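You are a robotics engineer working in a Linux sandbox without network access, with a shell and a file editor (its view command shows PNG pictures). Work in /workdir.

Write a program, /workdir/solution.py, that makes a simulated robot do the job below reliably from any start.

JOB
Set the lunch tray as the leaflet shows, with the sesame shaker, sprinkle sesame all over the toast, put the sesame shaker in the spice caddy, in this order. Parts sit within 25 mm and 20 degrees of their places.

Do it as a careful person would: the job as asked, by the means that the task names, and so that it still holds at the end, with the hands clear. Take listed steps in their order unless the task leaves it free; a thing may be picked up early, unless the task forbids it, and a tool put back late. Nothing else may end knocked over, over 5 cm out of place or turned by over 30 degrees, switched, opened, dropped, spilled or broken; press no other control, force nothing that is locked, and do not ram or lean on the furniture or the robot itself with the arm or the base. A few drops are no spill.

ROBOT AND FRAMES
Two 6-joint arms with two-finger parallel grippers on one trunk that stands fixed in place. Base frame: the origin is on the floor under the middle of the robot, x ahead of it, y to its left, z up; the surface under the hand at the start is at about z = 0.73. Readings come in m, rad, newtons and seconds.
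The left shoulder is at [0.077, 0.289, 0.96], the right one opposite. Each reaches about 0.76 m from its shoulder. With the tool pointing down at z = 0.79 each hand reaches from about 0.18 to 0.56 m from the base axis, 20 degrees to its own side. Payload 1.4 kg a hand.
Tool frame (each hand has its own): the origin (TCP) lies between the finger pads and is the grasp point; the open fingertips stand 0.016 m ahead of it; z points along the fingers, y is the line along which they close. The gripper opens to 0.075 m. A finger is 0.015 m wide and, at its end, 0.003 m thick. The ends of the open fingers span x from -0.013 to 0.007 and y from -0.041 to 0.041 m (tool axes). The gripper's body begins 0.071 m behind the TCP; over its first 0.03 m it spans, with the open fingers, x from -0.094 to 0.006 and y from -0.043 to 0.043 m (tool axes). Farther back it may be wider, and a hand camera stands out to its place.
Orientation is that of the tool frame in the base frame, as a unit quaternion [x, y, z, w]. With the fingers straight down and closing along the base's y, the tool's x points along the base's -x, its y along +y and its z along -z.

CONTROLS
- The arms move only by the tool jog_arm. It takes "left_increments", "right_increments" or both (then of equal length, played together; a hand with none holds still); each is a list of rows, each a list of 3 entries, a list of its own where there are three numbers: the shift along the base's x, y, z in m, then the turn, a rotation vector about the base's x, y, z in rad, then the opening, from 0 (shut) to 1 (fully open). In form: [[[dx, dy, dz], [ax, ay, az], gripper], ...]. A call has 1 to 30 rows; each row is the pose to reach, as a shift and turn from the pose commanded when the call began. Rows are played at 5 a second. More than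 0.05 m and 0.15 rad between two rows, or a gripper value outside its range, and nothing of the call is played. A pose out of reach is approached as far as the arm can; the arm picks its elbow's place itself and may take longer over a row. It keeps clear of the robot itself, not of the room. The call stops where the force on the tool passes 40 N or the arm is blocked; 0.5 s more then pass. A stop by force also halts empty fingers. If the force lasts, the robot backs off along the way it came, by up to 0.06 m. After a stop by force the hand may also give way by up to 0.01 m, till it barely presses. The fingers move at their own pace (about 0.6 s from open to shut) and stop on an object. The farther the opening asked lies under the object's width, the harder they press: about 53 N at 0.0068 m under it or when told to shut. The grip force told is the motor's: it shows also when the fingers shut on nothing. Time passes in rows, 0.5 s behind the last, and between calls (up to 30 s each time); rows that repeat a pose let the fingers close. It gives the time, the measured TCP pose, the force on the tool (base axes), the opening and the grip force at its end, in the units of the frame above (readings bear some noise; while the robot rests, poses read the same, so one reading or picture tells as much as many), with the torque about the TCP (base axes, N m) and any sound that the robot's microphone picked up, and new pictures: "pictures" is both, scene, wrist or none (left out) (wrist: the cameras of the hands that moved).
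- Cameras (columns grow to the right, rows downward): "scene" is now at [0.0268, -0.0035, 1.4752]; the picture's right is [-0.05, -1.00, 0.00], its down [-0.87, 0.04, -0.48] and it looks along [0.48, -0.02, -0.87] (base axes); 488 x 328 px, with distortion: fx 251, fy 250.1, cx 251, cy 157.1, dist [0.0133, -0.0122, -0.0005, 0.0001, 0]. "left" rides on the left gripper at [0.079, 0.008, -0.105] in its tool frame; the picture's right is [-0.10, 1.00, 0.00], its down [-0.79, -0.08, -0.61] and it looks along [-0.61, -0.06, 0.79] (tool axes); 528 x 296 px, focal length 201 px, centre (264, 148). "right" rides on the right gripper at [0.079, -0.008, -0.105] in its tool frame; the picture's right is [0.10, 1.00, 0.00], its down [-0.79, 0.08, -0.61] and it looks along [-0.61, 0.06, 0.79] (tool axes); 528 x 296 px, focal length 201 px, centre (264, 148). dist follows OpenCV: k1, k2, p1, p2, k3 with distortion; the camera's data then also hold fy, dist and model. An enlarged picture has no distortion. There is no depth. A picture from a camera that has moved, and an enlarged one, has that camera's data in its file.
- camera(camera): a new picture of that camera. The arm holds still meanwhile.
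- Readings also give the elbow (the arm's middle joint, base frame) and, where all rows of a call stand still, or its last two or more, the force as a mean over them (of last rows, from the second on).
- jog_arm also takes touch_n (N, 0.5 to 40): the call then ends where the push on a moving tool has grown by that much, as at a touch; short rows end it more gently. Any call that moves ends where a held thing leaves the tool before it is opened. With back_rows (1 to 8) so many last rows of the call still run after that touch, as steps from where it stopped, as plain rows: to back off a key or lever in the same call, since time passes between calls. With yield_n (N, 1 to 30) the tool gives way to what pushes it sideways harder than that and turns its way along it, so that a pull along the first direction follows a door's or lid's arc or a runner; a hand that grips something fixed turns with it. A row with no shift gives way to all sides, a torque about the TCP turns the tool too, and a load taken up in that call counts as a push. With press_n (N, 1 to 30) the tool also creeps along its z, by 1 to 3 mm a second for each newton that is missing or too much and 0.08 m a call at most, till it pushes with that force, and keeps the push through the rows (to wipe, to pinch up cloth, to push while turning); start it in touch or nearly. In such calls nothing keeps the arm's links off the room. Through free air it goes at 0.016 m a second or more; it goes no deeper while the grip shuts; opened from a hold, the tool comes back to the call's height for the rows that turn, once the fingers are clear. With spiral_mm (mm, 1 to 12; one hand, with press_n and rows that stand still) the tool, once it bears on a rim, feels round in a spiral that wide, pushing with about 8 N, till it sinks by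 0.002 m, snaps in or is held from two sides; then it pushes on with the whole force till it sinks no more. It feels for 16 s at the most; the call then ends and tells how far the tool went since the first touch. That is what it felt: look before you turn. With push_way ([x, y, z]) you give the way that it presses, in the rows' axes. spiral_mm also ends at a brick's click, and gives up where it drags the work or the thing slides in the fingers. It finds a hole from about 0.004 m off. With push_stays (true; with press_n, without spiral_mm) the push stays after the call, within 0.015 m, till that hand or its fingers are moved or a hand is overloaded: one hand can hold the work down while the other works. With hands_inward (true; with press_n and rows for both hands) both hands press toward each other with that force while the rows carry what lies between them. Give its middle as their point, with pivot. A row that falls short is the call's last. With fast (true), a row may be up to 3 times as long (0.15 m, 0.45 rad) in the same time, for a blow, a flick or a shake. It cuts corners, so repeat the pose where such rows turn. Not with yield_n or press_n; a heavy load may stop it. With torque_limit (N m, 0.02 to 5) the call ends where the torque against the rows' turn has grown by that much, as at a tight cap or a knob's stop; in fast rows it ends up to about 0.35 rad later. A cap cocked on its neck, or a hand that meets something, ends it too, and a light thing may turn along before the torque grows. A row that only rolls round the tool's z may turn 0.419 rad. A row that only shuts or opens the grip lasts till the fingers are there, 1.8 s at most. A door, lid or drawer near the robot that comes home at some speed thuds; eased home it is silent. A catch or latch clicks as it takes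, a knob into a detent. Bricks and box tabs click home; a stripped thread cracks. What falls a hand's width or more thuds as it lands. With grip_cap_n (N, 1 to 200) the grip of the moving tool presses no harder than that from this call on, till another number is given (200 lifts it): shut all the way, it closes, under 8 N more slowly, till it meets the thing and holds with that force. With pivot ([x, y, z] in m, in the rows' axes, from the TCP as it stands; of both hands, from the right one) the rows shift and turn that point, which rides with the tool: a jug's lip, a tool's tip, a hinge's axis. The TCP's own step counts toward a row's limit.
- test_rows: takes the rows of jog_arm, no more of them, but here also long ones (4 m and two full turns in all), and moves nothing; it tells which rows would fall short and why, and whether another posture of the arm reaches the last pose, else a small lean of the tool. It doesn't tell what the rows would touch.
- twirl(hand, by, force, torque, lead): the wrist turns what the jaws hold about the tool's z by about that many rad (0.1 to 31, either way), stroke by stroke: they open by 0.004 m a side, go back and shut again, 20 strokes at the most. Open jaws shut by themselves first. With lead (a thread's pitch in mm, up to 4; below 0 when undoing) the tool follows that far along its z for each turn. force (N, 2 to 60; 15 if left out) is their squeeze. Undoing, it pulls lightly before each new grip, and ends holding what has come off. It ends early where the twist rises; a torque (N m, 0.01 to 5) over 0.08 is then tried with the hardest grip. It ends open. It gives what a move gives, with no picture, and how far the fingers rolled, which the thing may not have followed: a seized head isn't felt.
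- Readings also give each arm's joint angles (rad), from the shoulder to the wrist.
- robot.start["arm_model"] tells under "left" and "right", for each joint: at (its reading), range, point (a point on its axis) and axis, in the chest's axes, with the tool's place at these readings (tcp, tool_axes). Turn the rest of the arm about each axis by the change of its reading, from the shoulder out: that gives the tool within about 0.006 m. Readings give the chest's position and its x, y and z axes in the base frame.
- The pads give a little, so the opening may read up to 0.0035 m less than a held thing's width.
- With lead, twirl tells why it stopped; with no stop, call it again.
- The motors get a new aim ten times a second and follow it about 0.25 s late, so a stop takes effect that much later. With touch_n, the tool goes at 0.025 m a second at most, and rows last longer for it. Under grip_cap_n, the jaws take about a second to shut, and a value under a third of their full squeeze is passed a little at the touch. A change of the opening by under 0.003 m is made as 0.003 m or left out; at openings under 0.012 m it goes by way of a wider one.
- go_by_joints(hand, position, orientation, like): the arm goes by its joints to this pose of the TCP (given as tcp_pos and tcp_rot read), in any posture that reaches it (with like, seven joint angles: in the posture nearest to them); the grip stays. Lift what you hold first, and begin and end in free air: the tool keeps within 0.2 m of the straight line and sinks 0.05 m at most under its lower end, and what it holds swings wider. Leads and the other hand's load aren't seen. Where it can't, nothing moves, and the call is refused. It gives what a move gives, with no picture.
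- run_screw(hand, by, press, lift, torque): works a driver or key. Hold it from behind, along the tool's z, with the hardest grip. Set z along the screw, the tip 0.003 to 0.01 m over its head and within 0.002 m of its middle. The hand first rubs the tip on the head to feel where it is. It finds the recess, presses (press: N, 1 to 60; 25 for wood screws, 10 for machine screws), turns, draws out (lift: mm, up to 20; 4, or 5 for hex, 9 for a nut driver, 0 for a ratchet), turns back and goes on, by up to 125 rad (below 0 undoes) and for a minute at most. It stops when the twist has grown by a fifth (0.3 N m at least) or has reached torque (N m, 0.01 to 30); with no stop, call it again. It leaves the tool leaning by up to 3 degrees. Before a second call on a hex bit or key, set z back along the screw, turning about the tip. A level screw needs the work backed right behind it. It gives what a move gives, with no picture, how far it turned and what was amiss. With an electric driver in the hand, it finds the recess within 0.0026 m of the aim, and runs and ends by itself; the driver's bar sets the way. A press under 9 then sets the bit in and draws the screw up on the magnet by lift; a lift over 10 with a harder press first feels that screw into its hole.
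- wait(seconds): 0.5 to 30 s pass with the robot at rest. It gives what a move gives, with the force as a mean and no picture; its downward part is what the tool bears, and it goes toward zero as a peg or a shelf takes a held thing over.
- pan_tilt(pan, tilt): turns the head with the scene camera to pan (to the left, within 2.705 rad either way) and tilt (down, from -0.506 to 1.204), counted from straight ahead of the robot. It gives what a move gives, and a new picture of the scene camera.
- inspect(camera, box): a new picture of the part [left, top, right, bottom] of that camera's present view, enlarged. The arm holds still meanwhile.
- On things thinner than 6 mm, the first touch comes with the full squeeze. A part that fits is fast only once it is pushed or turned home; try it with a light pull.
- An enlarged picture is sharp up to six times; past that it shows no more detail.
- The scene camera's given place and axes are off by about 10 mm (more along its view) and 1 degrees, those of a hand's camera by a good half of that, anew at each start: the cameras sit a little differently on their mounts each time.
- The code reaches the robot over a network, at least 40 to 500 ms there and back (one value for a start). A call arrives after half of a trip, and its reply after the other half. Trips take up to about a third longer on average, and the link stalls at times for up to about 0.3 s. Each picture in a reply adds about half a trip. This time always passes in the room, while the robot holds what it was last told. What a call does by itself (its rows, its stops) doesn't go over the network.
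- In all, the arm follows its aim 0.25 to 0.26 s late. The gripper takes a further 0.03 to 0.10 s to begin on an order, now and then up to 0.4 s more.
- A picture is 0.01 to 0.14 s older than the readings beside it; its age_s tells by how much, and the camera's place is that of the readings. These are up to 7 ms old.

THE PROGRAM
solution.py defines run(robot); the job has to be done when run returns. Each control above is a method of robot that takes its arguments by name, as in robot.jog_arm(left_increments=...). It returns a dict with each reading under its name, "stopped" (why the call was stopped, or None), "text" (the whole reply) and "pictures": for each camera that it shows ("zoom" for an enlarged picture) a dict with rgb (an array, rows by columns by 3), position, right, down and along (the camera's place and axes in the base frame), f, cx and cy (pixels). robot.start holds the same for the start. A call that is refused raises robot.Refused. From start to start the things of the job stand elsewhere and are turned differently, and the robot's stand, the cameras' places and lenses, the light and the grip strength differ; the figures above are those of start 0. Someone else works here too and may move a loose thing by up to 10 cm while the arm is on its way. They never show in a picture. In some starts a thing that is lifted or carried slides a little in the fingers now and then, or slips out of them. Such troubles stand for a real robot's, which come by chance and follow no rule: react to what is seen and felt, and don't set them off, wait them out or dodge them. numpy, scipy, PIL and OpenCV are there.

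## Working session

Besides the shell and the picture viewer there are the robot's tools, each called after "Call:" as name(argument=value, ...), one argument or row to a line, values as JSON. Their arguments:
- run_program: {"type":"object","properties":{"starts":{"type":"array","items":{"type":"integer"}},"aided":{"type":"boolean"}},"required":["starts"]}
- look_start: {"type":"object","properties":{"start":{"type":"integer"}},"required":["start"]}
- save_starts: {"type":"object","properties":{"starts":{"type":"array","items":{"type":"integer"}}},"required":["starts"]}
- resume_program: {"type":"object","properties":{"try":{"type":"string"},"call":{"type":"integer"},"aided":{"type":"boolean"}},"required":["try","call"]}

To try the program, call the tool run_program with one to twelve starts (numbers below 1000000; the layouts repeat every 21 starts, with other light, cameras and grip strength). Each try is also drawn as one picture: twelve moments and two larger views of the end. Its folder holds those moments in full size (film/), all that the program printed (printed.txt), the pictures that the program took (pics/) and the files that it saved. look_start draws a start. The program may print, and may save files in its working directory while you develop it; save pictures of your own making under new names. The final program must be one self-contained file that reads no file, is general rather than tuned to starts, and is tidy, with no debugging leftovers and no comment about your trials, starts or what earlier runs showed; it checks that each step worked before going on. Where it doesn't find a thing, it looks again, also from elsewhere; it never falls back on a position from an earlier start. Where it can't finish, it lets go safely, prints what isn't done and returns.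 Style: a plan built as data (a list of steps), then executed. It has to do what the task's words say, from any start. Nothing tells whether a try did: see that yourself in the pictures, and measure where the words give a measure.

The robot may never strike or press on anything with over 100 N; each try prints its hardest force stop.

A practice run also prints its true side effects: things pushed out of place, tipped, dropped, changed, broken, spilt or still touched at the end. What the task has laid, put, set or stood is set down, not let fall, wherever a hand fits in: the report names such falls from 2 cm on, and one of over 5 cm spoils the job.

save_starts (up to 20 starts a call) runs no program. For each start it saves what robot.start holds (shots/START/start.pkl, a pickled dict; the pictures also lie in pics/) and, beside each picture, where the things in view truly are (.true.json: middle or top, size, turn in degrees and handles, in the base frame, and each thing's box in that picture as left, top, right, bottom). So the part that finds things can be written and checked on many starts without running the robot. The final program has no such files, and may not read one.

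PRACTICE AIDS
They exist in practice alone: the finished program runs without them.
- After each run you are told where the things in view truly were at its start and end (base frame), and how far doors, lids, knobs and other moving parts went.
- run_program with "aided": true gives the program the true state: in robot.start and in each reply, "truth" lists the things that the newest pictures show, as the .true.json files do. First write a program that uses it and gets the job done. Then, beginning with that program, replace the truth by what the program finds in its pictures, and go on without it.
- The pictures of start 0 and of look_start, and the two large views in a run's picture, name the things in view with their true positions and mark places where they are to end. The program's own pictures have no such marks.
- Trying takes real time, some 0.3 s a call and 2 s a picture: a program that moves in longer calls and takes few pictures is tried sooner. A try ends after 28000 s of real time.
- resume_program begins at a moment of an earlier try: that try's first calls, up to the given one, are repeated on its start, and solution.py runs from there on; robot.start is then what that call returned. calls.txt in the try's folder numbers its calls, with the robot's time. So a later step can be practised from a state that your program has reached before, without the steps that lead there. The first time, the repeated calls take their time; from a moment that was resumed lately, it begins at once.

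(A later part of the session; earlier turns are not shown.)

```bash
cd /workdir; cat src/h_job.py; cat dev/log.py dev/t_drop2.py tools/build.sh
```

```text
# ---------------------------------------------------------------- handling things

def grasp(world, name, choice):
    """Comes down on a thing, looking on the way, and grips it."""
    arm, opening = choice.arm, HOLDS[name].opening

    def tool():
        return world.poses[name] @ choice.cock @ choice.grip

    def over():
        return standoff(name, world.poses[name], tool())

    stops = route(arm, arm.joints(over())[0], world.poses, opening)
    arm.opening = opening
    arm.follow(joint_line(*stops[:-1]))
    world.look(arm, name)
    arm.reach(over(), 0.03, 0.003)
    world.look(arm, name)
    arm.reach(over(), within=0.002)
    world.taken.add(name)
    arm.reach(tool())
    close_on(arm, name)


def take(world, name, choice):
    """Grips a thing, lifts it clear and brings it upright."""
    grasp(world, name, choice)
    arm, start, others = choice.arm, world.poses[name] @ choice.cock, without(world.poses, name)
    arm.held, arm.grip = name, inverse(start) @ arm.tool
    rise = rise_needed(apply(start, thing_points(name))[None], others)[0]
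    hover(world, arm, lambda: shifted(start, max(rise, 0.012) * UP))
    if tilt_of(start) > ASKEW:
        level = righted(arm, name, arm.grip, world.poses[name], others)
        if level:
            arm.follow(level[1], 0.02)
            hover(world, arm, lambda: level[0])


def close_on(arm, name):
    """Grips a thing. The fingers land up to a millimetre off their aim, so a frail one is felt for, ever narrower."""
    hold = HOLDS[name]
    for opening in hold.width + np.linspace(0.0006, -0.0004, 40) if hold.frail else [0.0]:
        if hold.frail:
            arm.fingers(opening + 0.0035)
        arm.fingers(opening, hold.force)
        if arm.feels(name, 0.6) and not (hold.frail and arm.width > hold.width - 0.00025):
            return
        if arm.width < hold.width - 0.0009 and arm.squeeze < 0.2:
            break
    arm.fingers(hold.opening)
    raise Trouble(f"the fingers didn't close on the {name}")


def hover(world, arm, goal, anchor=None):
    """Brings the held thing to a pose nearby, and corrects that till the camera sees it there and level."""
    points = thing_points(arm.held)
    for _ in range(4):
        arm.reach(goal() @ arm.grip, 0.008, 0.002)
        world.look(arm, anchor)
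        if abs(apply(world.poses[arm.held], points) - apply(goal(), points)).max() < 0.004:
            return


def carry(world, arm, goal):
    """Brings the held thing over a goal; returns the turn about its axis that suits there, or None if none does."""
    name, start = arm.held, upright(arm.tool @ inverse(arm.grip))
    others, spins = without(world.poses, name), spins_of(name)
    costs = grip_costs(arm, name, goal, release_pose(name, goal, spins @ arm.grip), release_width(name), others, 0.0)
    costs += [0.15 * abs(wrap(yaw_of(goal @ spin) - yaw_of(start))) for spin in spins]
    for k in np.argsort(costs)[:np.isfinite(costs).sum()]:
        if travel(world, arm, goal @ spins[k]):
            return spins[k]
    return None


def travel(world, arm, goal):
    """Carries the held thing upright to just over a pose, if there is a way."""
    start = shifted(upright(arm.tool @ inverse(arm.grip)), -0.012 * UP)
    way = carry_route(arm, arm.held, arm.grip, start, goal, without(world.poses, arm.held))
    if way:
        arm.follow(joint_line(arm.q, way[1][0]), 0.01)
        arm.follow(way[1], HOLDS[arm.held].speed)
        world.put(arm.held, arm.tool @ inverse(arm.grip))
    return bool(way)


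def set_down(world, arm, goal, anchor=None):
    """Lowers the held thing from over its goal, looking on the way, and lets it go."""
    name = arm.held
    world.look(arm, anchor)
    height = world.poses[name][2, 3] - goal()[2, 3]
    for stop in (height, 0.02) if height > 0.04 else (height,):
        hover(world, arm, lambda: shifted(goal(), max(stop, 0.012) * UP), anchor)
    tool = release_pose(name, goal(), arm.grip)
    arm.reach(shifted(tool, 0.004 * UP), 0.008)
    arm.follow(joint_line(arm.q, arm.joints(shifted(tool, -0.0015 * UP))[0]), 0.004)
    let_go(world, arm, name, goal())


def let_go(world, arm, name, pose):
    arm.held = None
    arm.fingers(max(arm.width + 0.011, 0.013))
    world.put(name, pose)
    arm.follow(joint_line(arm.q, arm.joints(standoff(name, pose, arm.tool))[0]), 0.012)


def hold_aside(world, arm):
    """Brings the held thing over a free spot on the arm's own side, and returns its pose on that spot."""
    spots = free_spots(arm.held, world.poses, world.top)
    spots = spots[np.argsort(np.linalg.norm(spots[:, :2] - [0.3, 0.45 * SIDE[arm.hand]], axis=1))]
    for spot, turned in product(spread_out(spots, 40), (0.0, -0.6, 0.6)):
        pose = frame(spot, about(2, yaw_of(arm.tool @ inverse(arm.grip)) + turned))
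        spin = carry(world, arm, pose)
        if spin is not None:
            return pose @ spin
    raise Trouble(f"no free spot for the {arm.held}")


def set_aside(world, arm):
    pose = hold_aside(world, arm)
    set_down(world, arm, lambda: pose)


def fetch(world, name, goal, further=None):
    """The arm that holds a thing with a grip that suits its goal."""
    for _ in range(6):
        for arm in world.arms:
            if arm.held == name:
                return arm
        world.require(name)
        choice = choose_grip(world.arms, name, world.poses[name], goal(), world.poses, further)
        if choice is None:
            make_way(world, name, goal(), further)
        elif choice.arm.calibrated:
            take(world, name, choice)
        else:
            world.prepare(choice.arm)
            world.park(choice.arm)
    raise Trouble(f"no grip for the {name}")


def make_way(world, name, goal, further):
    """Moves a thing to where a grip suits its goal, or else moves what leaves no room for the hand."""
    relay = choose_relay(world.arms, name, goal, world.poses, world.top, further) if name != "straw" else None
    if relay is not None:
        arm = fetch(world, name, lambda: relay)
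        spin = carry(world, arm, relay)
        if spin is None:
            raise Trouble(f"no way to carry the {name}")
        set_down(world, arm, lambda: relay @ spin)
    else:
        other = in_the_way(world.arms, name, goal, world.poses)
        if other is None:
            raise Trouble(f"no grip for the {name}")
        set_aside(world, fetch(world, other, lambda: None))
    world.survey()


def stand_up(world, name):
    """Takes a thing that lies, with the hand slanted over its top end, and turns it upright; returns the arm."""
    lying = FALLS[name].lying

    def slant(arm, grip):
        grip = inverse(lying) @ grip
        if name == "straw":
            return sight_cost(arm, grip)
        return 0.0 if apply(grip, BODY_CORNERS)[:, 2].min() > 0.006 and (grip @ arm.mount)[2, 3] > 0.036 else np.inf

    arm = fetch(world, fallen(name), lambda: None, slant)
    grip = max(inverse(lying) @ spins_of(fallen(name)) @ arm.grip, key=tilt_of)
    level = righted(arm, name, grip, arm.tool @ inverse(grip), without(world.poses, fallen(name)))
    if level is None:
        raise Trouble(f"no way to turn the {name} upright")
    world.forget(fallen(name))
    arm.held, arm.grip = name, grip
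    arm.follow(level[1], 0.02)
    hover(world, arm, lambda: level[0])
    world.missing.discard(name)
    return arm


def bring(world, step, further=None):
    """Holds a step's thing over its place; returns the arm and that place's pose as a function."""
    def goal():
        return world.poses[step.anchor] @ frame(step.place)

    for _ in range(2):
        arm = fetch(world, step.thing, goal, further)
        spin = carry(world, arm, goal())
        if spin is not None:
            return arm, lambda: goal() @ spin
        if step.thing != "straw":
            set_aside(world, arm)
            world.survey()
    raise Trouble(f"no way to carry the {step.thing}")


def set_thing(world, step):
    arm, goal = bring(world, step)
    set_down(world, arm, goal, step.anchor)


def stands(world, step):
    """Whether the latest pictures show a thing at its place."""
    if world.missing & {step.thing, step.anchor} or step.thing in world.held():
        return False
    off = inverse(world.poses[step.anchor] @ frame(step.place)) @ world.poses[step.thing]
    period = SHAPES[step.thing].period
    return np.linalg.norm(off[:2, 3]) < 0.017 and (not period or abs(wrap(yaw_of(off), period)) < np.radians(13))


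# ---------------------------------------------------------------- room at the tray's near edge

NEAREST_PLACE = 0.225


def lack_of_room(world, step):
    """How much farther from the robot a place on the tray has to lie for a hand to fit in there."""
    return NEAREST_PLACE - apply(inverse(world.poses["robot"]) @ world.poses["tray"], step.place)[0]


def has_room(world, step):
    return "tray" in world.poses and lack_of_room(world, step) < 0.02


def slide_tray(world, step):
    """Pinches the tray's rim and drags it a little away from the robot."""
    tray, shift = world.poses["tray"], np.array([min(lack_of_room(world, step), 0.04), 0.0, 0.0])
    grips, costs = grips_for("tray")
    choices = [Choice(cost, arm, spin @ grip, frame()) for arm, spin in product(world.arms, spins_of("tray"))
               for grip, cost in zip(grips, costs + grip_costs(
                   arm, "tray", tray, tray @ spin @ grips, HOLDS["tray"].opening, without(world.poses, "tray")))]
    choice = min(choices, key=lambda choice: choice.cost + 2 * (not choice.arm.calibrated))
    if not np.isfinite(choice.cost):
        raise Trouble("no grip for the tray")
    world.prepare(choice.arm)
    grasp(world, "tray", choice)
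    try:
        choice.arm.reach(shifted(choice.arm.tool, shift), 0.005, 0.006)
    finally:
        let_go(world, choice.arm, "tray", shifted(world.poses["tray"], shift))


# ---------------------------------------------------------------- the straw

PECK_DEPTH, PECK_GAIN, PECK_RISE, TEST_DEPTH = 0.004, 0.0006, 0.012, 0.012


def straw_end(world, arm):
    """Where an enlarged picture shows the straw to end on the milk's top, from the hole: toward the camera, across.

    Also returns those two directions, and the line of sight scaled to sink by 1.
    """
    view = world.hand_view(arm, arm.box_round(apply(world.poses["milk"], [0, 0, MILK_TOP]), 130))
    spreads = {"milk": looseness(0.003, 0.003, 0.003, 0.02)}
    poses, seen, _ = fit(view, {"milk": world.poses["milk"]}, spreads, reaches=(24, 16, 10, 6, 4, 3))
    hole = apply(poses["milk"], [0, 0, MILK_TOP])
    sight = hole - view.pose[:3, 3]
    toward = unit(-sight * [1, 1, 0])
    axes = np.array([toward, np.cross(UP, toward)])
    straw = cv2.morphologyEx(np.uint8(view.layer("rosy") > 0.5), cv2.MORPH_OPEN, np.ones((5, 5)))
    points = (view.on_level(np.argwhere(straw)[:, ::-1], hole[2]) - hole) @ axes.T
    points = points[np.linalg.norm(points, axis=1) < 0.024]
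    if seen["milk"][0] < 0.3 or not len(points):
        raise Trouble("the straw and its hole aren't both seen")
    farthest = points[:, 0].max()
    return np.array([farthest, points[points[:, 0] > farthest - 0.004, 1].mean()]), axes, sight / -sight[2]


def enter_hole(world, arm):
    """Pecks at the milk's top, aiming anew from where the tip came down, till the straw is in the hole.

    A tip that only seems to be in slides up in the fingers when it is pushed, and then leaves the hole with the
    hand's first step back. Returns how far the straw has slid in such tests.
    """
    tip = (arm.tool @ inverse(arm.grip))[:3, 3]
    end, axes, sight = straw_end(world, arm)
    shift = ([STRAW_RADIUS, 0] - end) @ axes + sight * (tip[2] - world.poses["milk"][2, 3] - MILK_TOP) - PECK_DEPTH * UP
    slid = 0.0
    while slid < 0.045:
        arm.creep(tip, (shift[2] + PECK_RISE) * UP, shift + PECK_RISE * UP, shift)
        end, axes, _ = straw_end(world, arm)
        shift, slid = 0.7 * ([STRAW_RADIUS, 0] - end) @ axes - PECK_GAIN * UP, slid + PECK_GAIN
        if np.all(abs(end - [0.0031, 0]) < [0.001, 0.0013]):
            back = 0.008 * UP + 0.005 * np.sign(end[1]) * axes[1]
            arm.creep(tip, -TEST_DEPTH * UP)
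            arm.creep(tip, back[2] * UP, back)
            if np.all(abs(straw_end(world, arm)[0] - [0.0025, 0]) < 0.0022):
                return slid
            shift, slid = shift - back, slid + TEST_DEPTH
    raise Trouble("the straw doesn't find the hole")


def stick_in(world, step):
    """Brings the straw over its hole and into it, and slides it to the bottom."""
    arm, goal = bring(world, step, sight_cost)
    if world.look(arm, step.anchor)["straw"][0] < 0.3 and arm.squeeze < 0.4:
        arm.held = None
        raise Slip("straw")
    hover(world, arm, lambda: shifted(goal(), (MILK_TOP - SEAT + 0.012) * UP), step.anchor)
    slid = enter_hole(world, arm)
    tool = goal() @ arm.grip
    room = apply(tool, finger_points(arm.width))[:, 2].min() - (world.poses["milk"][2, 3] + MILK_TOP + 0.008)
    arm.follow(joint_line(arm.q, arm.joints(shifted(tool, -min(slid, room) * UP))[0]), 0.006)
    let_go(world, arm, "straw", goal())


# ---------------------------------------------------------------- the sesame

ENOUGH_SEEDS = 16
TIP_PER_SEED = np.radians(1 / 35)  # seeds come out only down to a level, so the shaker is tipped ever farther


def dose(world, arm, way, spots, tips):
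    """Tips the shaker over the toast, shakes it once over each spot at that spot's tip, and sets it upright again."""
    shakers = tipped(world.poses["toast"], TOAST_SPOTS[[spots[0], *spots]], [DRY_TIP, *tips], *way)
    shakers = cleared(arm, arm.grip, shakers, world.poses)
    level = righted(arm, "shaker", arm.grip, shakers[0], without(world.poses, "shaker"), upright(world.poses["shaker"]))
    if not (level and travel(world, arm, shifted(level[0], -0.012 * UP))):
        raise Trouble("no way to carry the shaker to the toast")
    world.look(arm, "plate")
    arm.follow(level[1][::-1], 0.03)
    try:
        for shaker in shakers[1:]:
            back, forth = arm.joints(np.array([shaker @ SHAKE, shaker]) @ arm.grip)[0]
            arm.follow(joint_line(arm.q, forth), 0.015)
            arm.play([back, forth], fast=True)
    finally:
        if arm.held:
            arm.follow(joint_line(arm.q, *level[1]), 0.03)


def sprinkle(world, step):
    """Doses the toast's barest spots till none is bare, or till the shaker has slid and needs a new grip."""
    def stowed():
        return world.poses["shaker"] if "caddy" in world.missing else world.poses["caddy"] @ frame(CADDY_FLOOR * UP)

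    arm = fetch(world, "shaker", stowed, lambda arm, grip: choose_pour(arm, grip, world.poses)[0])
    hold_aside(world, arm)
    counts, grip, flows = world.seed_counts(), arm.grip, False
    tip, rate = LEAST_TIP + max(counts.sum(), 0) * TIP_PER_SEED, 1.2
    while counts.min() < ENOUGH_SEEDS and np.linalg.norm(gap(grip, arm.grip)[:3]) < 0.005:
        spots = np.sort(np.argsort(np.maximum(counts, 2), kind="stable")[:min(np.sum(counts < ENOUGH_SEEDS), 5)])
        tips = tip + np.radians(rate) * np.arange(len(spots))
        way, most = farthest_pour(arm, world.poses, tips[-1])
        if most < tip - np.radians(2):
            break
        dose(world, arm, way, spots, np.minimum(tips, most))
        hold_aside(world, arm)
        before, counts = counts, world.seed_counts()
        gain = np.sum(counts - before)
        if flows and gain < 4 * len(spots) - 6:
            break
        flows, tip = flows or gain > 50, tips[-1] + np.radians(rate)
        rate = np.interp(gain / len(spots), [25, 60], [1.2, 0.6])
    world.sprinkled = counts.min() >= ENOUGH_SEEDS * 0.6
    if not world.sprinkled:
        set_aside(world, arm)


def is_sprinkled(world, step):
    return world.sprinkled


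# ---------------------------------------------------------------- the job

class Step(NamedTuple):
    """What is done with a thing, how the result is checked, and its place in the frame of an anchor."""
    act: Callable
    is_done: Callable
    thing: str
    anchor: str
    place: tuple = (0.0, 0.0, 0.0)


# The tray's x points to the leaflet's right, its y to the leaflet's top.
PLAN = [
    Step(set_thing, stands, "plate", "tray", (-0.072, -0.031, TRAY_FLOOR)),
    Step(set_thing, stands, "bowl", "tray", (0.106, -0.025, TRAY_FLOOR)),
    Step(set_thing, stands, "salad", "tray", (0.025, 0.082, TRAY_FLOOR)),
    Step(set_thing, stands, "milk", "tray", (0.135, 0.089, TRAY_FLOOR)),
    Step(stick_in, stands, "straw", "milk", (0.0, 0.0, SEAT)),
    Step(set_thing, stands, "mandarin", "tray", (-0.134, 0.097, TRAY_FLOOR)),
    Step(set_thing, stands, "jelly", "tray", (-0.062, 0.099, TRAY_FLOOR)),
    Step(slide_tray, has_room, "tray", "robot", (0.086, -0.107, TRAY_FLOOR)),
    Step(set_thing, stands, "spoon", "tray", (0.086, -0.107, TRAY_FLOOR)),
    Step(sprinkle, is_sprinkled, "shaker", "toast"),
    Step(set_thing, stands, "shaker", "caddy", (0.0, 0.0, CADDY_FLOOR)),
]
TRIES = 8


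def work(world, step):
    """Does a step, after putting down what it doesn't need and setting its thing up if that has toppled."""
    for arm in world.arms:
        if arm.held not in (None, step.thing):
            set_aside(world, arm)
            world.survey()
    if fallen(step.thing) in world.poses:
        arm = stand_up(world, step.thing)
        if step.thing != "straw":
            set_aside(world, arm)
            world.survey()
    world.require(step.anchor)
    if not world.held():
        world.require(step.thing)
    if not step.is_done(world, step):
        step.act(world, step)


def attempt(action, world, *arguments):
    """Runs an action and tells whether it went through."""
    try:
        action(world, *arguments)
    except Trouble as trouble:
        print(f"Trouble: {trouble}")
        if isinstance(trouble, Slip):
            world.forget(*trouble.args)
        return False
    return True


def run(robot):
    """Does the first step whose result isn't seen, and looks again, till all are done or out of tries."""
    world, tries = World(robot), dict.fromkeys(PLAN, TRIES)
    while True:
        attempt(World.survey, world)
        left = [step for step in PLAN if not step.is_done(world, step)]
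        step = next((step for step in left if tries[step]), None)
        if step is None:
            break
        tries[step] -= 1
        if not attempt(work, world, step):
            for arm in world.arms:
                if arm.held:
                    attempt(hold_aside, world, arm)
            if not world.held():
                world.missing.add(step.thing)
    for arm in world.arms:
        if not arm.held or attempt(set_aside, world, arm):
            attempt(World.park, world, arm)
    for step in left:
        print(f"Not done: {step.act.__name__} {step.thing}, {step.anchor}")

# ---- dev logging (not part of the final program)
import pickle,sys,traceback,time
NAMES={'tray':'lunch tray','plate':'toast plate','bowl':'goulash bowl','salad':'sprout salad dish','milk':'small milk pack','mandarin':'mandarin','jelly':'grape jelly cup','spoon':'school spoon','straw':'drinking straw','shaker':'sesame shaker','caddy':'caddy','toast':'honey toast','fallen shaker':'sesame shaker','fallen straw':'drinking straw','fallen milk':'small milk pack','fallen jelly':'grape jelly cup'}
np.set_printoptions(precision=1,suppress=True,linewidth=200)
LOG=open('log.txt','w'); STATE={'n':0,'truth':{},'pic':0,'clock':0}
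def log(*a): print('[%d]'%STATE['n'],*a,file=LOG,flush=True)
def _tr(r):
    for t in r.get('truth',None) or []:
        old=STATE['truth'].get(t['name']); STATE['truth'][t['name']]=t
        if old and t['name']!='honey toast' and NAMES.get(STATE.get('last'))!=t['name']:
            a,b=(np.array(x.get('centre',x.get('top'))) for x in (old,t))
            if np.linalg.norm(a-b)>0.005: log('  MOVED',t['name'],a*1000,'->',b*1000,'tilt',t.get('tilt'),'yaw',old.get('yaw'),t.get('yaw'))
class Spy:
    def __init__(s,robot):
        s.r=robot; s.start=robot.start; s.Refused=robot.Refused; _tr(robot.start)
        if not all(h in s.start.get('pictures',{}) for h in SIDE):
            rs={h:robot.camera(camera=h) for h in SIDE}; s.start={**s.start,**rs['left'],'pictures':{h:rs[h]['pictures'][h] for h in SIDE}}
    def __getattr__(s,k):
        f=getattr(s.r,k)
        def g(**kw):
            r=f(**kw); STATE['n']+=1; STATE['reply']=r; _tr(r)
            for h in SIDE:
                if h+'_force' in r: STATE[h]=np.array(r[h+'_force'])
            extra=[l for l in r.get('text','').split('\n') if not l.startswith(('left_','right_','clock','chest','head','left joints','right joints'))]
            if k not in('inspect','camera','pan_tilt','test_rows') and (extra or r.get('stopped')): log('  !',k,r.get('stopped'),' | '.join(extra)[:300])
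            return r
        return g
def truth_of(n):
    t=STATE['truth'].get(NAMES.get(n))
    return '' if not t else 'TRUE %s z0 %s tilt %s yaw %s'%(t.get('centre',t.get('top')),t.get('foot_top_z',[0])[0],t.get('tilt'),t.get('yaw'))
def overlay(view,poses,tag):
    im=np.clip(view.rgb,0,255).astype(np.uint8); im[view.blocked>0]=im[view.blocked>0]//4*3
    for name,col,pts,nrm in visible_edges(view,poses,list(poses)):
        for u in view.project(pts): cv2.circle(im,tuple(np.round(u*16).astype(int)),12,(0,255,255),-1,cv2.LINE_AA,4)
    cv2.putText(im,'%d %s'%(STATE['n'],tag),(4,28),0,0.45,(255,0,255),1,cv2.LINE_AA)
    cv2.imwrite('v%03d.jpg'%STATE['n'],im[...,::-1],[1,88])
def wrap_after(owner,name,after,before=None):
    f=getattr(owner,name) if not isinstance(owner,dict) else owner[name]
    def g(*a,**k):
        if before: before(*a,**k)
        out=f(*a,**k)
        if after: after(out,*a,**k)
        return out
    if isinstance(owner,dict): owner[name]=g
    else: setattr(owner,name,g)
G=globals()
def _ti(self,*a): Exception.__init__(self,*a); log('TROUBLE',str(self))
Trouble.__init__=_ti
def _hv(out,w,arm,box=None): STATE['view']=out; STATE['before']=arm.tool; STATE['fits']=[]
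wrap_after(World,'hand_view',_hv)
def _fit(out,*a,**k): STATE.setdefault('fits',[]).append(out)
wrap_after(G,'fit',_fit)
_look0=World.look
def _look(w,arm,target=None):
    try: return _look0(w,arm,target)
    finally:
        d=gap(STATE['before'],arm.tool)*1000; n=arm.held or target; s=''; seen={}
        for f in STATE['fits']: seen.update(f[1])
        if n in w.poses: s='%s pos %s tilt %.1f %s'%(n,w.poses[n][:3,3]*1000,np.degrees(tilt_of(w.poses[n])),truth_of(n))
        log('look',arm.hand[0],target,'d',d.round().astype(int),' '.join('%s %.2f/%d'%(k[:3],*v) for k,v in seen.items() if v[1]),'|',s)
        overlay(STATE['view'],w.shaped(),str(n))
World.look=_look
def _se(out,w,arm):
    m=STATE['fits'][-1][0]['milk']; st=arm.tool@inverse(arm.grip); v=STATE['view']
    cv2.imwrite('e%03d.png'%STATE['n'],cv2.getRectSubPix(np.clip(v.rgb,0,255).astype(np.uint8),(140,140),tuple(v.project(apply(m,[0,0,MILK_TOP]))))[...,::-1])
    t=STATE['truth'].get(NAMES['straw'])
    log('end',out[0]*1000,'read z %.1f seen z %.1f'%((st-w.poses['milk'])[2,3]*1000-72,(st-m)[2,3]*1000-72),'F',STATE[arm.hand],t and 'true z %.0f tilt %s'%(t['foot_top_z'][0]*1000-806,t['tilt']))
wrap_after(G,'straw_end',_se)
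wrap_after(G,'enter_hole',lambda out,*a: log('ENTER',out))
wrap_after(G,'sticks_out',lambda out,*a: log('sticks_out',out))
def _scan(out,w,view,names,camera=None):
    pickle.dump(dict(jpg=cv2.imencode('.jpg',np.clip(view.rgb,0,255).astype(np.uint8),[1,97])[1],blocked=np.packbits(view.blocked>0),pose=view.pose,f=view.f,centre=view.centre,poses=dict(w.poses),truth=dict(STATE['truth']),missing=set(w.missing)),open('s%03d.pkl'%STATE['n'],'wb'))
    log('scan missing',w.missing or '',' '.join('%s%.2f'%(k[:3],v) for k,v in STATE.pop('sc',{}).items())); overlay(view,{k:v for k,v in w.poses.items() if k in SHAPES},'scan')
wrap_after(World,'scan',_scan)
def _det(out,view,name,*a,**k): STATE.setdefault('sc',{})[name]=out[0]
wrap_after(G,'detect',_det)
def _reach(out,arm,tool,*a,**k):
    e=gap(arm.tool,tool)*1000
    if np.linalg.norm(e[:3])>2.5 or abs(STATE[arm.hand]).max()>7: log('  reach err',e,'F',STATE[arm.hand])
wrap_after(Arm,'reach',_reach)
def _fing(out,arm,opening,force=200):
  if not 0.005<opening<0.011 or arm.squeeze>0.3: log('  fingers %.3f'%opening,'width %.4f'%arm.width,'grip',STATE['reply'][arm.hand+'_grip_force'],'F',STATE[arm.hand])
wrap_after(Arm,'fingers',_fing)
def _mount(out,view,tool,width): log('mount',None if out is None else gap(inverse(tool)@view.given,out)*1000)
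wrap_after(G,'fit_mount',_mount)
def _take(w,name,c): STATE['last']=None; log('TAKE',name,c.arm.hand,'tilt %.0f'%(180-np.degrees(tilt_of(c.grip))),'at',c.grip[:3,3]*1000,'cock',rotvec(c.cock[:3,:3]).round(2).tolist(),'cost %.1f'%c.cost,'cpu %.0f'%time.process_time())
wrap_after(G,'grasp',None,_take)
def _hov(w,arm,*a,**k): STATE['last']=arm.held
wrap_after(G,'hover',None,_hov)
wrap_after(G,'choose_relay',lambda out,*a,**k: log('RELAY',None if out is None else out[:3,3]*1000))
wrap_after(G,'carry_route',lambda out,*a,**k: STATE.__setitem__('way',out))
wrap_after(G,'travel',lambda out,w,arm,g: out and log('  travel heights',(STATE['way'][2]-TABLE)*1000,'cost %.2f'%STATE['way'][0]))
def _specks(out,plan):
    im=np.clip(plan,0,255).astype(np.uint8); raw=im.copy()
    for u in out: im[u[1],u[0]]=(0,255,255)
    cv2.imwrite('t%03d.png'%STATE['n'],np.hstack([raw,im])[...,::-1]); STATE['specks']=out
wrap_after(G,'specks',_specks)
def _bare(out,w):
    t=w.poses['toast']; s=STATE['specks']*0.0006+t[:2,3]-0.1; s=s[np.linalg.norm(s-w.poses['plate'][:2,3],axis=1)<0.083]
    on=(abs((s-t[:2,3])@t[:2,:2])<[0.058,0.052]).all(1); old=STATE.get('seeds'); STATE['seeds']=s; txt=''
    log('seeds',out,'n',len(s),'on',on.sum(),txt)
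wrap_after(World,'seed_counts',_bare)
def _cl(out,*a): STATE['cl']=out
wrap_after(G,'cleared',_cl)
def _dose(out,w,arm,way,spots,tips):
    log('  dose spots',spots,'tips',np.degrees(tips),'way',np.degrees(way),'mouth',((apply(STATE['cl'][1:],[MOUTH])[:,0,2]-w.poses['toast'][2,3]-0.02)*1000).round())
wrap_after(G,'dose',_dose)
def _bp(out,views,name,point,poses,top):
    pose=out[1]; log('best_pose',len(views),'%.2f'%out[0],apply(pose,FALLS[name].length/2*UP)*1000,'tilt %.0f head %.0f'%(np.degrees(tilt_of(pose)),np.degrees(np.arctan2(pose[1,2],pose[0,2]))),truth_of(name))
    if len(views)>1:
        ims=[]
        for v in views:
            u=v.project(point); k=v.f/np.linalg.norm(point-v.pose[:3,3])*0.17; im=np.clip(v.rgb,0,255).astype(np.uint8)
            im=cv2.resize(cv2.getRectSubPix(im,(int(k),int(k)),tuple(u)),(260,260))
            for _,_,pts in FALLS[name].looks: cv2.polylines(im,[cv2.convexHull(np.int32((v.project(apply(pose,pts))-u)*260/int(k)+130))],True,(0,255,255),1)
            ims.append(im)
        cv2.imwrite('f%03d.jpg'%STATE['n'],np.hstack(ims)[...,::-1])
        pickle.dump(dict(views=[dict(jpg=cv2.imencode('.jpg',np.clip(v.rgb,0,255).astype(np.uint8),[1,97])[1],blocked=np.packbits(v.blocked>0),pose=v.pose,f=v.f,centre=v.centre) for v in views],name=name,point=point,poses=dict(poses),top=top,truth=dict(STATE['truth'])),open('f%03d.pkl'%STATE['n'],'wb'))
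wrap_after(G,'best_pose',_bp)
wrap_after(G,'in_the_way',lambda out,*a: log('IN THE WAY',out))
_run0=run
def run(robot):
    try: _run0(Spy(robot))
    except Exception: print(traceback.format_exc()[-600:])
    log('END cpu %.0f'%time.process_time())
    T=STATE['truth']
    if 'lunch tray' in T:
        t=T['lunch tray']; y=np.radians(t['yaw']); y=np.radians(-125)+wrap(y+np.radians(125),np.pi); tr=frame(t['centre'],about(2,y))
        log('FINAL',' '.join('%s%s'%(s.thing[:3],((apply(inverse(tr),T[NAMES[s.thing]]['centre'])-s.place)[:2]*1000).round().astype(int)) for s in PLAN if s.anchor=='tray' and NAMES[s.thing] in T))

# ---- dev: drop things on purpose once each, then carry on
import os
RNG=np.random.default_rng(int.from_bytes(os.urandom(4),'little'))
DROP={'milk':1,'straw':1,'jelly':1}
PLAN=PLAN[:7]
_travel=travel
def travel(world,arm,goal):
    n=arm.held
    if DROP.get(n):
        start=shifted(upright(arm.tool@inverse(arm.grip)),-0.012*UP); others=without(world.poses,n)
        way=carry_route(arm,n,arm.grip,start,goal,others)
        if way:
            DROP[n]-=1; arm.follow(joint_line(arm.q,way[1][0]),0.01); k=int(len(way[1])*RNG.uniform(0.3,0.8)); arm.follow(way[1][:k],0.03)
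            if n!='straw':
                best=None
                for s in (1,-1):
                    tool=arm.tool@frame(rotation=about(1,s*1.0)); th=tool@inverse(arm.grip)
                    tool=shifted(tool,max(lift_needed(arm,n,arm.grip,th[None],others)[0],0)*UP); q,room=arm.joints(tool)
                    if best is None or room-5*tool[2,3]>best[0]: best=(room-5*tool[2,3],q,tool)
                arm.follow(joint_line(arm.q,arm.joints(shifted(arm.tool,(best[2]-arm.tool)[:3,3]))[0],best[1]),0.02)
            log('DROP',n); arm.held=None; arm.fingers(arm.width+0.02); raise Slip(n)
    return _travel(world,arm,goal)
#!/bin/bash
# usage: build.sh [extra dev file ...]  -> solution.py
cd /workdir; cat src/*.py "$@" > solution.py; python3 -m py_compile solution.py && wc -l solution.py
```

```bash
cd /workdir; head -30 runs/049_start16/log.txt | cut -c1-220; ls runs/049_start16/pics | head -40; cat tools/lg.sh tools/sum.sh tools/mos.py; cat tools/dv.py | head -70
```

```text
[10] scan missing  tra0.86 lea1.00 pla0.92 toa0.83 bow0.73 mil0.91 jel0.93 man0.97 sal0.98 spo1.00 str0.85 sha0.69 cad0.88
[10] scan missing  tra0.95 lea1.00 pla0.99 toa0.79 bow0.75 mil0.97 jel0.94 man0.98 sal0.96 spo1.00 str0.84 sha0.68 cad0.86
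[13] mount None
[14] look l None d [ -1   3  -4  -5  60 -32] tra 0.96/45 bow 0.31/13 mil 1.00/11 sal 0.95/43 spo 0.97/34 str 0.77/35 cad 0.84/25 | 
[16] mount None
[17] look l None d [ 3 -4  2 -6 -9 -3] tra 0.96/53 bow 0.86/35 jel 0.32/31 man 1.00/7 spo 1.00/25 str 0.73/22 | 
[19] mount [-22.7  10.9  33.5  21.9  -0.4 -46.2]
[20] look l None d [-3  3  1 19  9 -2] tra 0.53/47 pla 0.36/66 sha 0.00/16 | 
[22] TAKE plate left tilt 17 at [-33.   87.7  23.8] cock [0.0, 0.0, 0.0] cost 0.5 cpu 5
[24] TROUBLE the plate isn't where it was
[24] look l plate d [0 0 0 0 0 0] tra 0.44/50 pla 0.28/58 sha 0.00/16 cad 0.18/11 | plate pos [365.8 289.2 730. ] tilt 0.0 TRUE [0.365, 0.304, 0.74] z0 0.73 tilt 0 yaw -93.0
[31] scan missing  tra0.95 lea1.00 pla0.99 toa0.79 bow0.75 mil0.95 jel0.94 man0.98 sal0.96 spo1.00 str0.85 sha0.70 cad0.86
[31] TAKE plate left tilt 17 at [-33.   87.7  23.8] cock [0.0, 0.0, 0.0] cost 0.5 cpu 7
[33] look l plate d [  1  -8   5 -22 -33   7] tra 0.38/50 pla 0.25/60 sha 0.00/16 cad 0.00/10 | plate pos [365.8 289.2 730. ] tilt 0.0 TRUE [0.365, 0.304, 0.74] z0 0.73 tilt 0 yaw -93.0
[35] look l plate d [2 0 0 0 2 2] tra 0.03/33 pla 0.03/38 sha 0.00/11 | plate pos [365.8 289.2 730. ] tilt 0.0 TRUE [0.365, 0.304, 0.74] z0 0.73 tilt 0 yaw -93.0
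[38]   MOVED toast plate [365. 304. 740.] -> [374. 300. 741.] tilt 1 yaw -93.0 -88.0
[38]   fingers 0.000 width 0.0037 grip 50.0 F [-1.4 -1.7  3. ]
[42] look l None d [ 0 -1 -2 -1  7 -2] tra 0.15/27 sha 0.00/16 pla 0.09/32 | plate pos [363.  287.9 739. ] tilt 1.0 TRUE [0.373, 0.301, 0.75] z0 0.738 tilt 1 yaw -88.0
[46] look l None d [ 0  0  0  0  1 -1] tra 0.12/25 sha 0.00/16 pla 0.03/30 | plate pos [365.8 288.2 742.4] tilt 0.1 TRUE [0.376, 0.3, 0.755] z0 0.744 tilt 0 yaw -88.0
[48]   travel heights [12.4 28. ] cost 0.24
[49] look l tray d [-2  1  0  3  2 -1] tra 0.31/29 pla 0.23/30 | plate pos [428.8  -0.7 754.6] tilt 0.9 TRUE [0.438, 0.011, 0.768] z0 0.756 tilt 2 yaw -69.0
[51] look l tray d [-1  0  0  0  0 -1] tra 0.27/33 pla 0.32/31 | plate pos [435.9  -2.5 754.2] tilt 0.1 TRUE [0.445, 0.007, 0.768] z0 0.756 tilt 1 yaw -69.0
[56]   fingers 0.015 width 0.0149 grip 0.7 F [ 0.7 -0.9 -0.3]
[65] scan missing  tra0.96 lea1.00 pla0.98 toa0.78 bow0.75 mil0.97 jel0.94 man0.98 sal0.96 spo1.00 str0.85 sha0.69 cad0.86
[68] mount None
[69] look r None d [  5 -22  -5  11  86 -47] tra 0.89/44 pla 0.98/41 bow 0.80/30 mil 1.00/21 sal 0.96/46 spo 1.00/43 str 0.12/8 sha 0.80/10 cad 0.96/24 | 
[71] mount [-25.1  13.   38.2  -3.4  -0.4   0.1]
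[72] look r None d [  6   1   3  -1 -31   2] tra 0.55/51 pla 0.10/41 sha 0.06/16 cad 0.63/19 | 
[74] look r None d [-2  4 -1  6  3 11] tra 0.43/47 pla 0.39/59 bow 0.03/36 mil 0.00/17 man 0.00/4 sal 0.19/27 spo 0.00/4 str 0.00/30 | 
[76] TAKE bowl right tilt 11 at [ 26.7 -48.2  59.9] cock [0.0, 0.0, 0.0] cost 0.2 cpu 9
000_left.json
000_left.png
000_right.json
000_right.png
000_scene.json
000_scene.png
005_scene.json
005_scene.png
006_zoom.json
006_zoom.png
007_zoom.json
007_zoom.png
008_zoom.json
008_zoom.png
009_zoom.json
009_zoom.png
010_zoom.json
010_zoom.png
011_zoom.json
011_zoom.png
015_zoom.json
015_zoom.png
017_left.json
017_left.png
019_zoom.json
019_zoom.png
020_left.json
020_left.png
023_zoom.json
023_zoom.png
024_left.json
024_left.png
029_left.json
029_left.png
032_zoom.json
032_zoom.png
033_zoom.json
033_zoom.png
034_zoom.json
034_zoom.png
#!/bin/bash
# short log: tools/lg.sh 047_start0 'pattern'
grep -E "${2:-TROUBLE|RELAY|MOVED|TAKE|best_pose|CYCLE|DROP|WAY|seeds|dose|END}" /workdir/runs/$1/log.txt | sed -E 's/(tra|lea|toa|pla|bow|mil|jel|man|sal|spo|cad|str) ?[0-9.]+(\/[0-9]+)? //g; s/ +/ /g; s/cock \[0.0, 0.0, 0.0\] //' | cut -c1-${3:-170}
#!/bin/bash
# summary of runs: tools/sum.sh 040
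for d in /workdir/runs/$1_start*; do echo "== ${d##*/}"; grep -E "TROUBLE|RELAY|MOVED|FINAL|END|scan missing \{|  ! |ENTER" $d/log.txt | cut -c1-170 | awk '{k=$2 $3 $4 $5 $6 $7; if (c[k]++<2) print}' | head -${2:-14}; grep seeds $d/log.txt | tail -1 | cut -c1-90; echo "doses $(grep -c dose $d/log.txt) $(grep dose $d/log.txt | tail -1 | cut -c1-80)"; done
import cv2,numpy as np,sys
def mosaic(ims,cols,path='/tmp/a.png',rgb=True,scale=1.0,labels=None):
    h=max(i.shape[0] for i in ims); w=max(i.shape[1] for i in ims)
    rows=(len(ims)+cols-1)//cols
    M=np.zeros((rows*h,cols*w,3),np.uint8)
    for k,i in enumerate(ims):
        if i.ndim==2: i=np.dstack([i]*3)
        i=np.ascontiguousarray(i[:,:,::-1] if rgb else i)
        if labels: cv2.putText(i,str(labels[k]),(4,16),0,0.55,(0,255,0),2)
        M[k//cols*h:k//cols*h+i.shape[0],k%cols*w:k%cols*w+i.shape[1]]=i
    if scale!=1: M=cv2.resize(M,None,fx=scale,fy=scale,interpolation=cv2.INTER_AREA if scale<1 else cv2.INTER_CUBIC)
    cv2.imwrite(path,M)
if __name__=='__main__':
    cols=int(sys.argv[1]); sc=float(sys.argv[2])
    mosaic([cv2.imread(f) for f in sys.argv[3:]],cols,rgb=False,scale=sc,labels=[f.split('/')[-1][:-4] for f in sys.argv[3:]])
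import sys,glob,pickle,time
sys.path[:0]=['/workdir/tools']
from mos import mosaic
import os
for _f in sorted(glob.glob('/workdir/src/*.py')): exec(compile(open(_f).read(),_f,'exec'))
np.set_printoptions(precision=3,suppress=True,linewidth=170)
NAMES={'tray':'lunch tray','plate':'toast plate','bowl':'goulash bowl','salad':'sprout salad dish','milk':'small milk pack','mandarin':'mandarin','jelly':'grape jelly cup','spoon':'school spoon','straw':'drinking straw','shaker':'sesame shaker','caddy':'caddy'}
def true_poses(T):
    P={}
    for k,n in NAMES.items():
        if n in T:
            t=T[n]; c=t.get('centre',t.get('top')); z=t['foot_top_z'][0] if 'foot_top_z' in t else 0.73
            P[k]=frame([c[0],c[1],z],about(2,np.radians(t['yaw'])))
    return P
def draw(view,poses,scale=1):
    im=np.clip(view.rgb,0,255).astype(np.uint8); im[view.blocked>0]//=2
    im=cv2.resize(im,None,fx=scale,fy=scale,interpolation=cv2.INTER_CUBIC)
    for name,col,pts,nrm in visible_edges(view,poses,list(poses)):
        for u in view.project(pts): cv2.circle(im,tuple(np.round(((u+0.5)*scale-0.5)*16).astype(int)),16,(0,255,255),-1,cv2.LINE_AA,4)
    return im
def tool_of(r,h): return frame(r[h+'_tcp_pos'],Rotation.from_quat(r[h+'_tcp_rot']).as_matrix())
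def q_of(r,h): return np.delete(r[h+'_joint angles'],2)
def block_hand(v,mount,width):
    keep=v.pose; v.pose=mount
    for s in (-1,1):
        c=finger_corners(width,s)
        for k in range(3): v.block(c[4*k:4*k+8],3)
    v.block(BODY_CORNERS,3); v.pose=keep
def load_scan(f):
    d=pickle.load(open(f,'rb')); rgb=cv2.imdecode(d['jpg'],1); P=d['pose']
    v=View(dict(rgb=rgb,position=P[:3,3],right=P[:3,0],down=P[:3,1],along=P[:3,2],f=d['f'],cx=d['centre'][0]+0.5,cy=d['centre'][1]+0.5))
    v.blocked=np.unpackbits(d['blocked'])[:rgb.shape[0]*rgb.shape[1]].reshape(rgb.shape[:2]).astype(np.float32)
    return v,d
```

```bash
cd /workdir; python3 tools/mos.py 3 0.75 runs/049_start16/pics/{015,019,023}_zoom.png runs/049_start16/pics/000_{left,right}.png runs/049_start16/pics/017_left.png; python3 -c "
import cv2;print(cv2.imread('/workdir/runs/049_start16/pics/015_zoom.png').shape)"
```

```text
(296, 528, 3)
```

View /tmp/a.png

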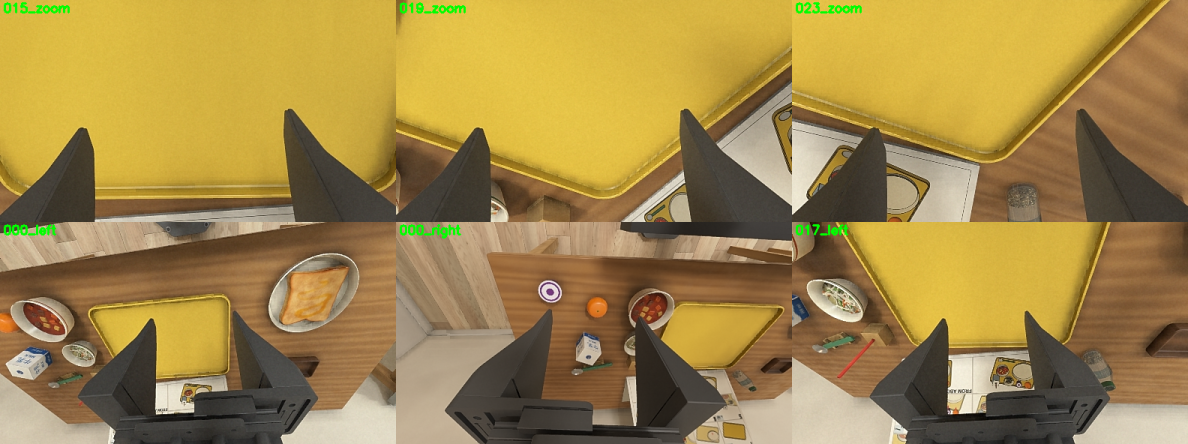

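```bash
cd /workdir; grep -n -E "mount|TROUBLE|TAKE|RELAY|WAY|DROP|  ! " runs/049_start11/log.txt | cut -c1-170 | head -50; grep -h mount runs/048_start*/log.txt runs/049_start*/log.txt | cut -c1-80
```

```text
3:[12] mount [ 3.3 -1.   0.  -1.3  0.6  2.6]
7:[19] TAKE plate left tilt 17 at [-33.   87.7  23.8] cock [0.0, 0.0, 0.0] cost 0.5 cpu 5
19:[55] mount None
21:[58] mount [-9.5  7.9 23.2 -8.1  0.9  9.5]
24:[63] TAKE bowl left tilt 11 at [-28.4  47.2  59.9] cock [0.0, 0.0, 0.0] cost 0.2 cpu 8
35:[96] TAKE salad right tilt 17 at [-30.9 -29.5  38.8] cock [0.0, 0.0, 0.0] cost 0.2 cpu 10
48:[129] TAKE salad left tilt 17 at [-41.   12.   38.8] cock [0.0, 0.0, 0.0] cost 0.2 cpu 12
61:[166] RELAY None
62:[166] IN THE WAY None
63:[166] TROUBLE no grip for the milk
65:[172] RELAY None
66:[172] IN THE WAY None
67:[172] TROUBLE no grip for the milk
69:[178] RELAY None
70:[178] IN THE WAY None
71:[178] TROUBLE no grip for the milk
73:[184] RELAY None
74:[184] IN THE WAY None
75:[184] TROUBLE no grip for the milk
77:[190] RELAY None
78:[190] IN THE WAY None
79:[190] TROUBLE no grip for the milk
81:[196] RELAY None
82:[196] IN THE WAY None
83:[196] TROUBLE no grip for the milk
85:[202] RELAY None
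86:[202] IN THE WAY None
87:[202] TROUBLE no grip for the milk
89:[208] RELAY None
90:[208] IN THE WAY None
91:[208] TROUBLE no grip for the milk
93:[214] IN THE WAY None
94:[214] TROUBLE no grip for the straw
96:[220] IN THE WAY None
97:[220] TROUBLE no grip for the straw
99:[226] IN THE WAY None
100:[226] TROUBLE no grip for the straw
102:[232] IN THE WAY None
103:[232] TROUBLE no grip for the straw
105:[238] IN THE WAY None
106:[238] TROUBLE no grip for the straw
108:[244] IN THE WAY None
109:[244] TROUBLE no grip for the straw
111:[250] IN THE WAY None
112:[250] TROUBLE no grip for the straw
114:[256] IN THE WAY None
115:[256] TROUBLE no grip for the straw
117:[262] TAKE mandarin right tilt 33 at [-3.1 -1.8 24.6] cock [0.0, 0.0, 0.0] cost 0.7 cpu 243
120:[270]   ! jog_arm stopped in row 4 (right hand): the force on the tool passed its limit at 44 N (the readings are from after the stop); the commanded pose is now the 
121:[270] TROUBLE the right arm was stopped: stopped in row 4 (right hand): the force on the tool passed its limit at 44 N (the readings are from after the stop); the com
[12] mount [ 3.4 -0.7 -0.5 -1.7  0.6  3.1]
[57] mount None
[60] mount [ 4.9 -0.4  0.8 -0.7  1.   1.2]
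[12] mount [-4.5  2.6 -2.7 -3.8 -1.2  5.6]
[22] mount [-10.3   1.7   7.    3.9  -1.1  -7.3]
[93] mount [-6.9 -0.8  8.5 -2.7 -0.3  5.6]
[13] mount [-2.9 -0.4 -4.1  1.2 -1.  -1.8]
[55] mount None
[58] mount [ 3.3 -3.9  1.4 -0.7  0.8  2.8]
[12] mount [-5.5  7.4  5.6 -2.8 -0.4  1.4]
[390] mount [ 4.   5.8  3.3  4.2  1.1 -9. ]
[12] mount [-5.5  3.3 -0.9  4.2 -1.2 -9.3]
[58] mount [ 0.1  5.5 -1.1  0.9 -0.1 -4.1]
[12] mount [ 0.9  1.7 -3.4  3.9 -0.2 -7.2]
[22] mount [-7.2  0.9  9.4  3.3 -0.3 -5.3]
[11] mount [-2.9  2.7 11.9  1.3  0.9 -2.6]
[51] mount [-7.2  4.1 14.9 -4.4  0.4  4.2]
[12] mount [ 3.3 -1.   0.  -1.3  0.6  2.6]
[55] mount None
[58] mount [-9.5  7.9 23.2 -8.1  0.9  9.5]
[13] mount [-0.3 -0.6  3.6  1.8  0.4 -2.8]
[60] mount None
[63] mount [-13.    4.2  10.8   1.7  -1.2  -4.4]
[13] mount None
[16] mount None
[19] mount [-22.7  10.9  33.5  21.9  -0.4 -46.2]
[68] mount None
[71] mount [-25.1  13.   38.2  -3.4  -0.4   0.1]
[13] mount [ 1.2  4.4 -1.3 -3.9  0.1  4.5]
[55] mount [-6.  -1.   7.8  0.8 -0.2 -0.2]
```

```bash
cd /workdir; grep -E "mount|TROUBLE|TAKE|RELAY|WAY|DROP|  ! " runs/048_start11/log.txt | cut -c1-170 | head -24; cat tools/lay.py | head -40; cat tools/kin.py | head -70; cat /tmp/kk.sh
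```

```text
[12] mount [ 3.4 -0.7 -0.5 -1.7  0.6  3.1]
[19] TAKE plate left tilt 17 at [-33.   87.7  23.8] cock [0.0, 0.0, 0.0] cost 0.5 cpu 5
[57] mount None
[60] mount [ 4.9 -0.4  0.8 -0.7  1.   1.2]
[65] TAKE bowl right tilt 11 at [ 38.2 -39.6  59.9] cock [0.0, 0.0, 0.0] cost 0.2 cpu 8
[100] TAKE salad right tilt 17 at [-38.3 -21.   38.8] cock [0.0, 0.0, 0.0] cost 0.3 cpu 10
[130] TAKE milk right tilt 52 at [ 0.   2.2 50.4] cock [0.0, 0.0, 0.0] cost 2.5 cpu 12
[164] TAKE straw right tilt 24 at [ -2.5   0.7 111.2] cock [0.0, 0.0, 0.0] cost 1.1 cpu 14
[253] TROUBLE the fingers didn't close on the straw
[261] TAKE straw right tilt 24 at [ -2.2  -1.3 111.2] cock [0.0, 0.0, 0.0] cost 1.1 cpu 16
[264] TROUBLE the straw isn't where it was
[272] TAKE straw right tilt 24 at [ -2.5   0.7 111.2] cock [0.0, 0.0, 0.0] cost 1.1 cpu 18
[362] TROUBLE the fingers didn't close on the straw
[370] TAKE straw right tilt 24 at [ -2.5   0.  111.2] cock [0.0, 0.0, 0.0] cost 1.1 cpu 20
[458] TROUBLE the fingers didn't close on the straw
[466] TAKE straw right tilt 24 at [ -1.8  -1.8 111.2] cock [0.0, 0.0, 0.0] cost 1.1 cpu 22
[469] TROUBLE the straw isn't where it was
[477] TAKE straw right tilt 24 at [ -2.5   0.7 111.2] cock [0.0, 0.0, 0.0] cost 1.1 cpu 24
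[568] TROUBLE the fingers didn't close on the straw
[576] TAKE straw right tilt 24 at [ -2.5  -0.7 111.2] cock [0.0, 0.0, 0.0] cost 1.1 cpu 26
[656] TAKE mandarin right tilt 33 at [-3.1 -1.8 24.6] cock [0.0, 0.0, 0.0] cost 0.7 cpu 28
[676] TROUBLE the tray isn't where it was
[687] TROUBLE the tray isn't where it was
[698] TROUBLE the tray isn't where it was
exec(open('/workdir/tools/dv.py').read())
import json
class R: pass
def layout(i):
    T={}
    for k in (i,105+i,126+i):
      for f in glob.glob(f'/workdir/shots/{k}/pics/*.true.json'):
        j=json.load(open(f)); j=j if isinstance(j,list) else j.get('things',j)
        for t in j: T[t['name']]=t
    if i<10: T.update(pickle.load(open(f'/workdir/runs/007_start{i}/survey.pkl','rb'))['T'])
    return T
def setup(i,noise=0.0,seed=0):
    T=layout(i); P=true_poses(T); r=R(); r.start=pickle.load(open(f'/workdir/shots/{i}/start.pkl','rb'))
    arms=[Arm(r,h) for h in SIDE]; rng=np.random.default_rng(seed)
    for a in arms: a.errors=noise*rng.normal(size=24)*np.r_[[0.0057]*3,[0.009]*3,ERROR_SPREAD[6:18],np.zeros(6)]
    y=yaw_of(P['tray']); y=y if abs(wrap(y+np.radians(125)))<np.pi/2 else y+np.pi
    P['tray']=frame(P['tray'][:3,3],about(2,y)); P['robot']=frame([0,0,TABLE])
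    P['toast']=P['plate']@frame(rotation=about(2,np.pi/2))
    P['rest']=P['spoon']; P['holder']=P['straw']
    if 'caddy' not in P: P['caddy']=frame([0.55,0.40,TABLE],about(2,-np.pi/2))
    if 'shaker' not in P: P['shaker']=shifted(P['caddy'],[0,-0.12,0])
    P['caddy'][2,3]=TABLE
    t=T.get('school lunch leaflet')
    P['leaflet']=frame([t['centre'][0]-0.095,t['centre'][1],TABLE],about(2,np.radians(t['yaw']))) if t else pickle.load(open('/workdir/dev/leaflets.pkl','rb'))[i]
    return P,arms
def laid(P):
    P=dict(P)
    for s in PLAN[:7]+PLAN[8:9]: P[s.thing]=P[s.anchor]@frame(s.place)
    P['toast']=P['plate']@frame(rotation=about(2,0.4))
    return P
exec(open('/workdir/tools/lay.py').read())
# kinematic dry run of the shaker stage
def _play(self,joints,rests=2,**o):
    start=chain(self.hand,self.q)[0]; last=start
    for q in joints:
        t=chain(self.hand,q)[0]; g=gap(last,t); last=t
        k=3 if o.get('fast') else 1
        if np.linalg.norm(g[:3])>0.046*k or np.linalg.norm(g[3:])>0.12*k: print('   BIG ROW',g)
    self.q=np.array(joints[-1])
Arm.play=_play
def _look(w,arm,target=None):
    if arm.held: w.put(arm.held,arm.tool@inverse(arm.grip))
World.look=_look
def world_for(i,seed):
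    P,arms=setup(i,1.0,seed); P=laid(P)
    if i==5:
        for k in ['tray','toast']+[x.thing for x in PLAN[:7]+PLAN[8:9]]: P[k]=shifted(P[k],[0.04,0,0])
    w=World.__new__(World); w.arms=arms; w.poses=P; w.missing=set(); w.taken={'straw','spoon'}; w.top=np.ones((272,146),np.float32)
    w.top[:, :int((P['tray'][0,3]-0.16-0.15)/0.005)]=0
    return w
def grab(w,c):
    a=c.arm; a.held,a.grip='shaker',c.grip; a.q=a.joints(shifted(w.poses['shaker'],0.012*UP)@c.grip)[0]; return a
if __name__=='__main__':
  for i in map(int,sys.argv[1:]):
    w=world_for(i,i+int(os.environ.get('SEED',0))); P=w.poses; s=''
    cad=P['caddy']@frame(CADDY_FLOOR*UP); fur=lambda a,g: choose_pour(a,g,w.poses)[0]
    for rnd in range(2):
        c=choose_grip(w.arms,'shaker',w.poses['shaker'],cad,w.poses,fur)
        if not c:
            r=choose_relay(w.arms,'shaker',cad,w.poses,w.top,fur); s+=' relay'
            if r is None: s+=' NONE'; break
            w.poses['shaker']=r; c=choose_grip(w.arms,'shaker',r,cad,w.poses,fur)
        a=grab(w,c); s+=' |%s%.0f'%(a.hand[0],180-np.degrees(tilt_of(c.grip)))
        try:
            p=hold_aside(w,a); s+=' aside(%.2f %.2f)'%tuple(p[:2,3])
            for spots,tip in (([0,1,2,3,4],121),([5,6,7,8],130),([3],136),([1,2],126)):
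                tips=np.radians(tip+np.arange(len(spots))*1.2); way,most=farthest_pour(a,w.poses,tips[-1])
                try: dose(w,a,way,np.array(spots),np.minimum(tips,most)); s+=' ok%.0f'%np.degrees(most)
                except Trouble as t: s+=' FAIL'
                p=hold_aside(w,a)
            q=a.q; s+=' cad' if carry(w,a,cad) is not None else ' NOCAD'
        except Trouble as t: s+=' TROUBLE %s'%t; break
        a.held=None; w.poses['shaker']=p
    print(i,s,flush=True)
cd /workdir; (timeout 560 python3 tools/kin.py 0 1 2 3 4 5 6 7 8 9 > /tmp/k1.txt 2>&1 &  timeout 560 python3 tools/kin.py 10 11 12 13 14 15 16 17 18 19 > /tmp/k2.txt 2>&1; wait); cat /tmp/k1.txt /tmp/k2.txt | sed 's/aside//g'
```

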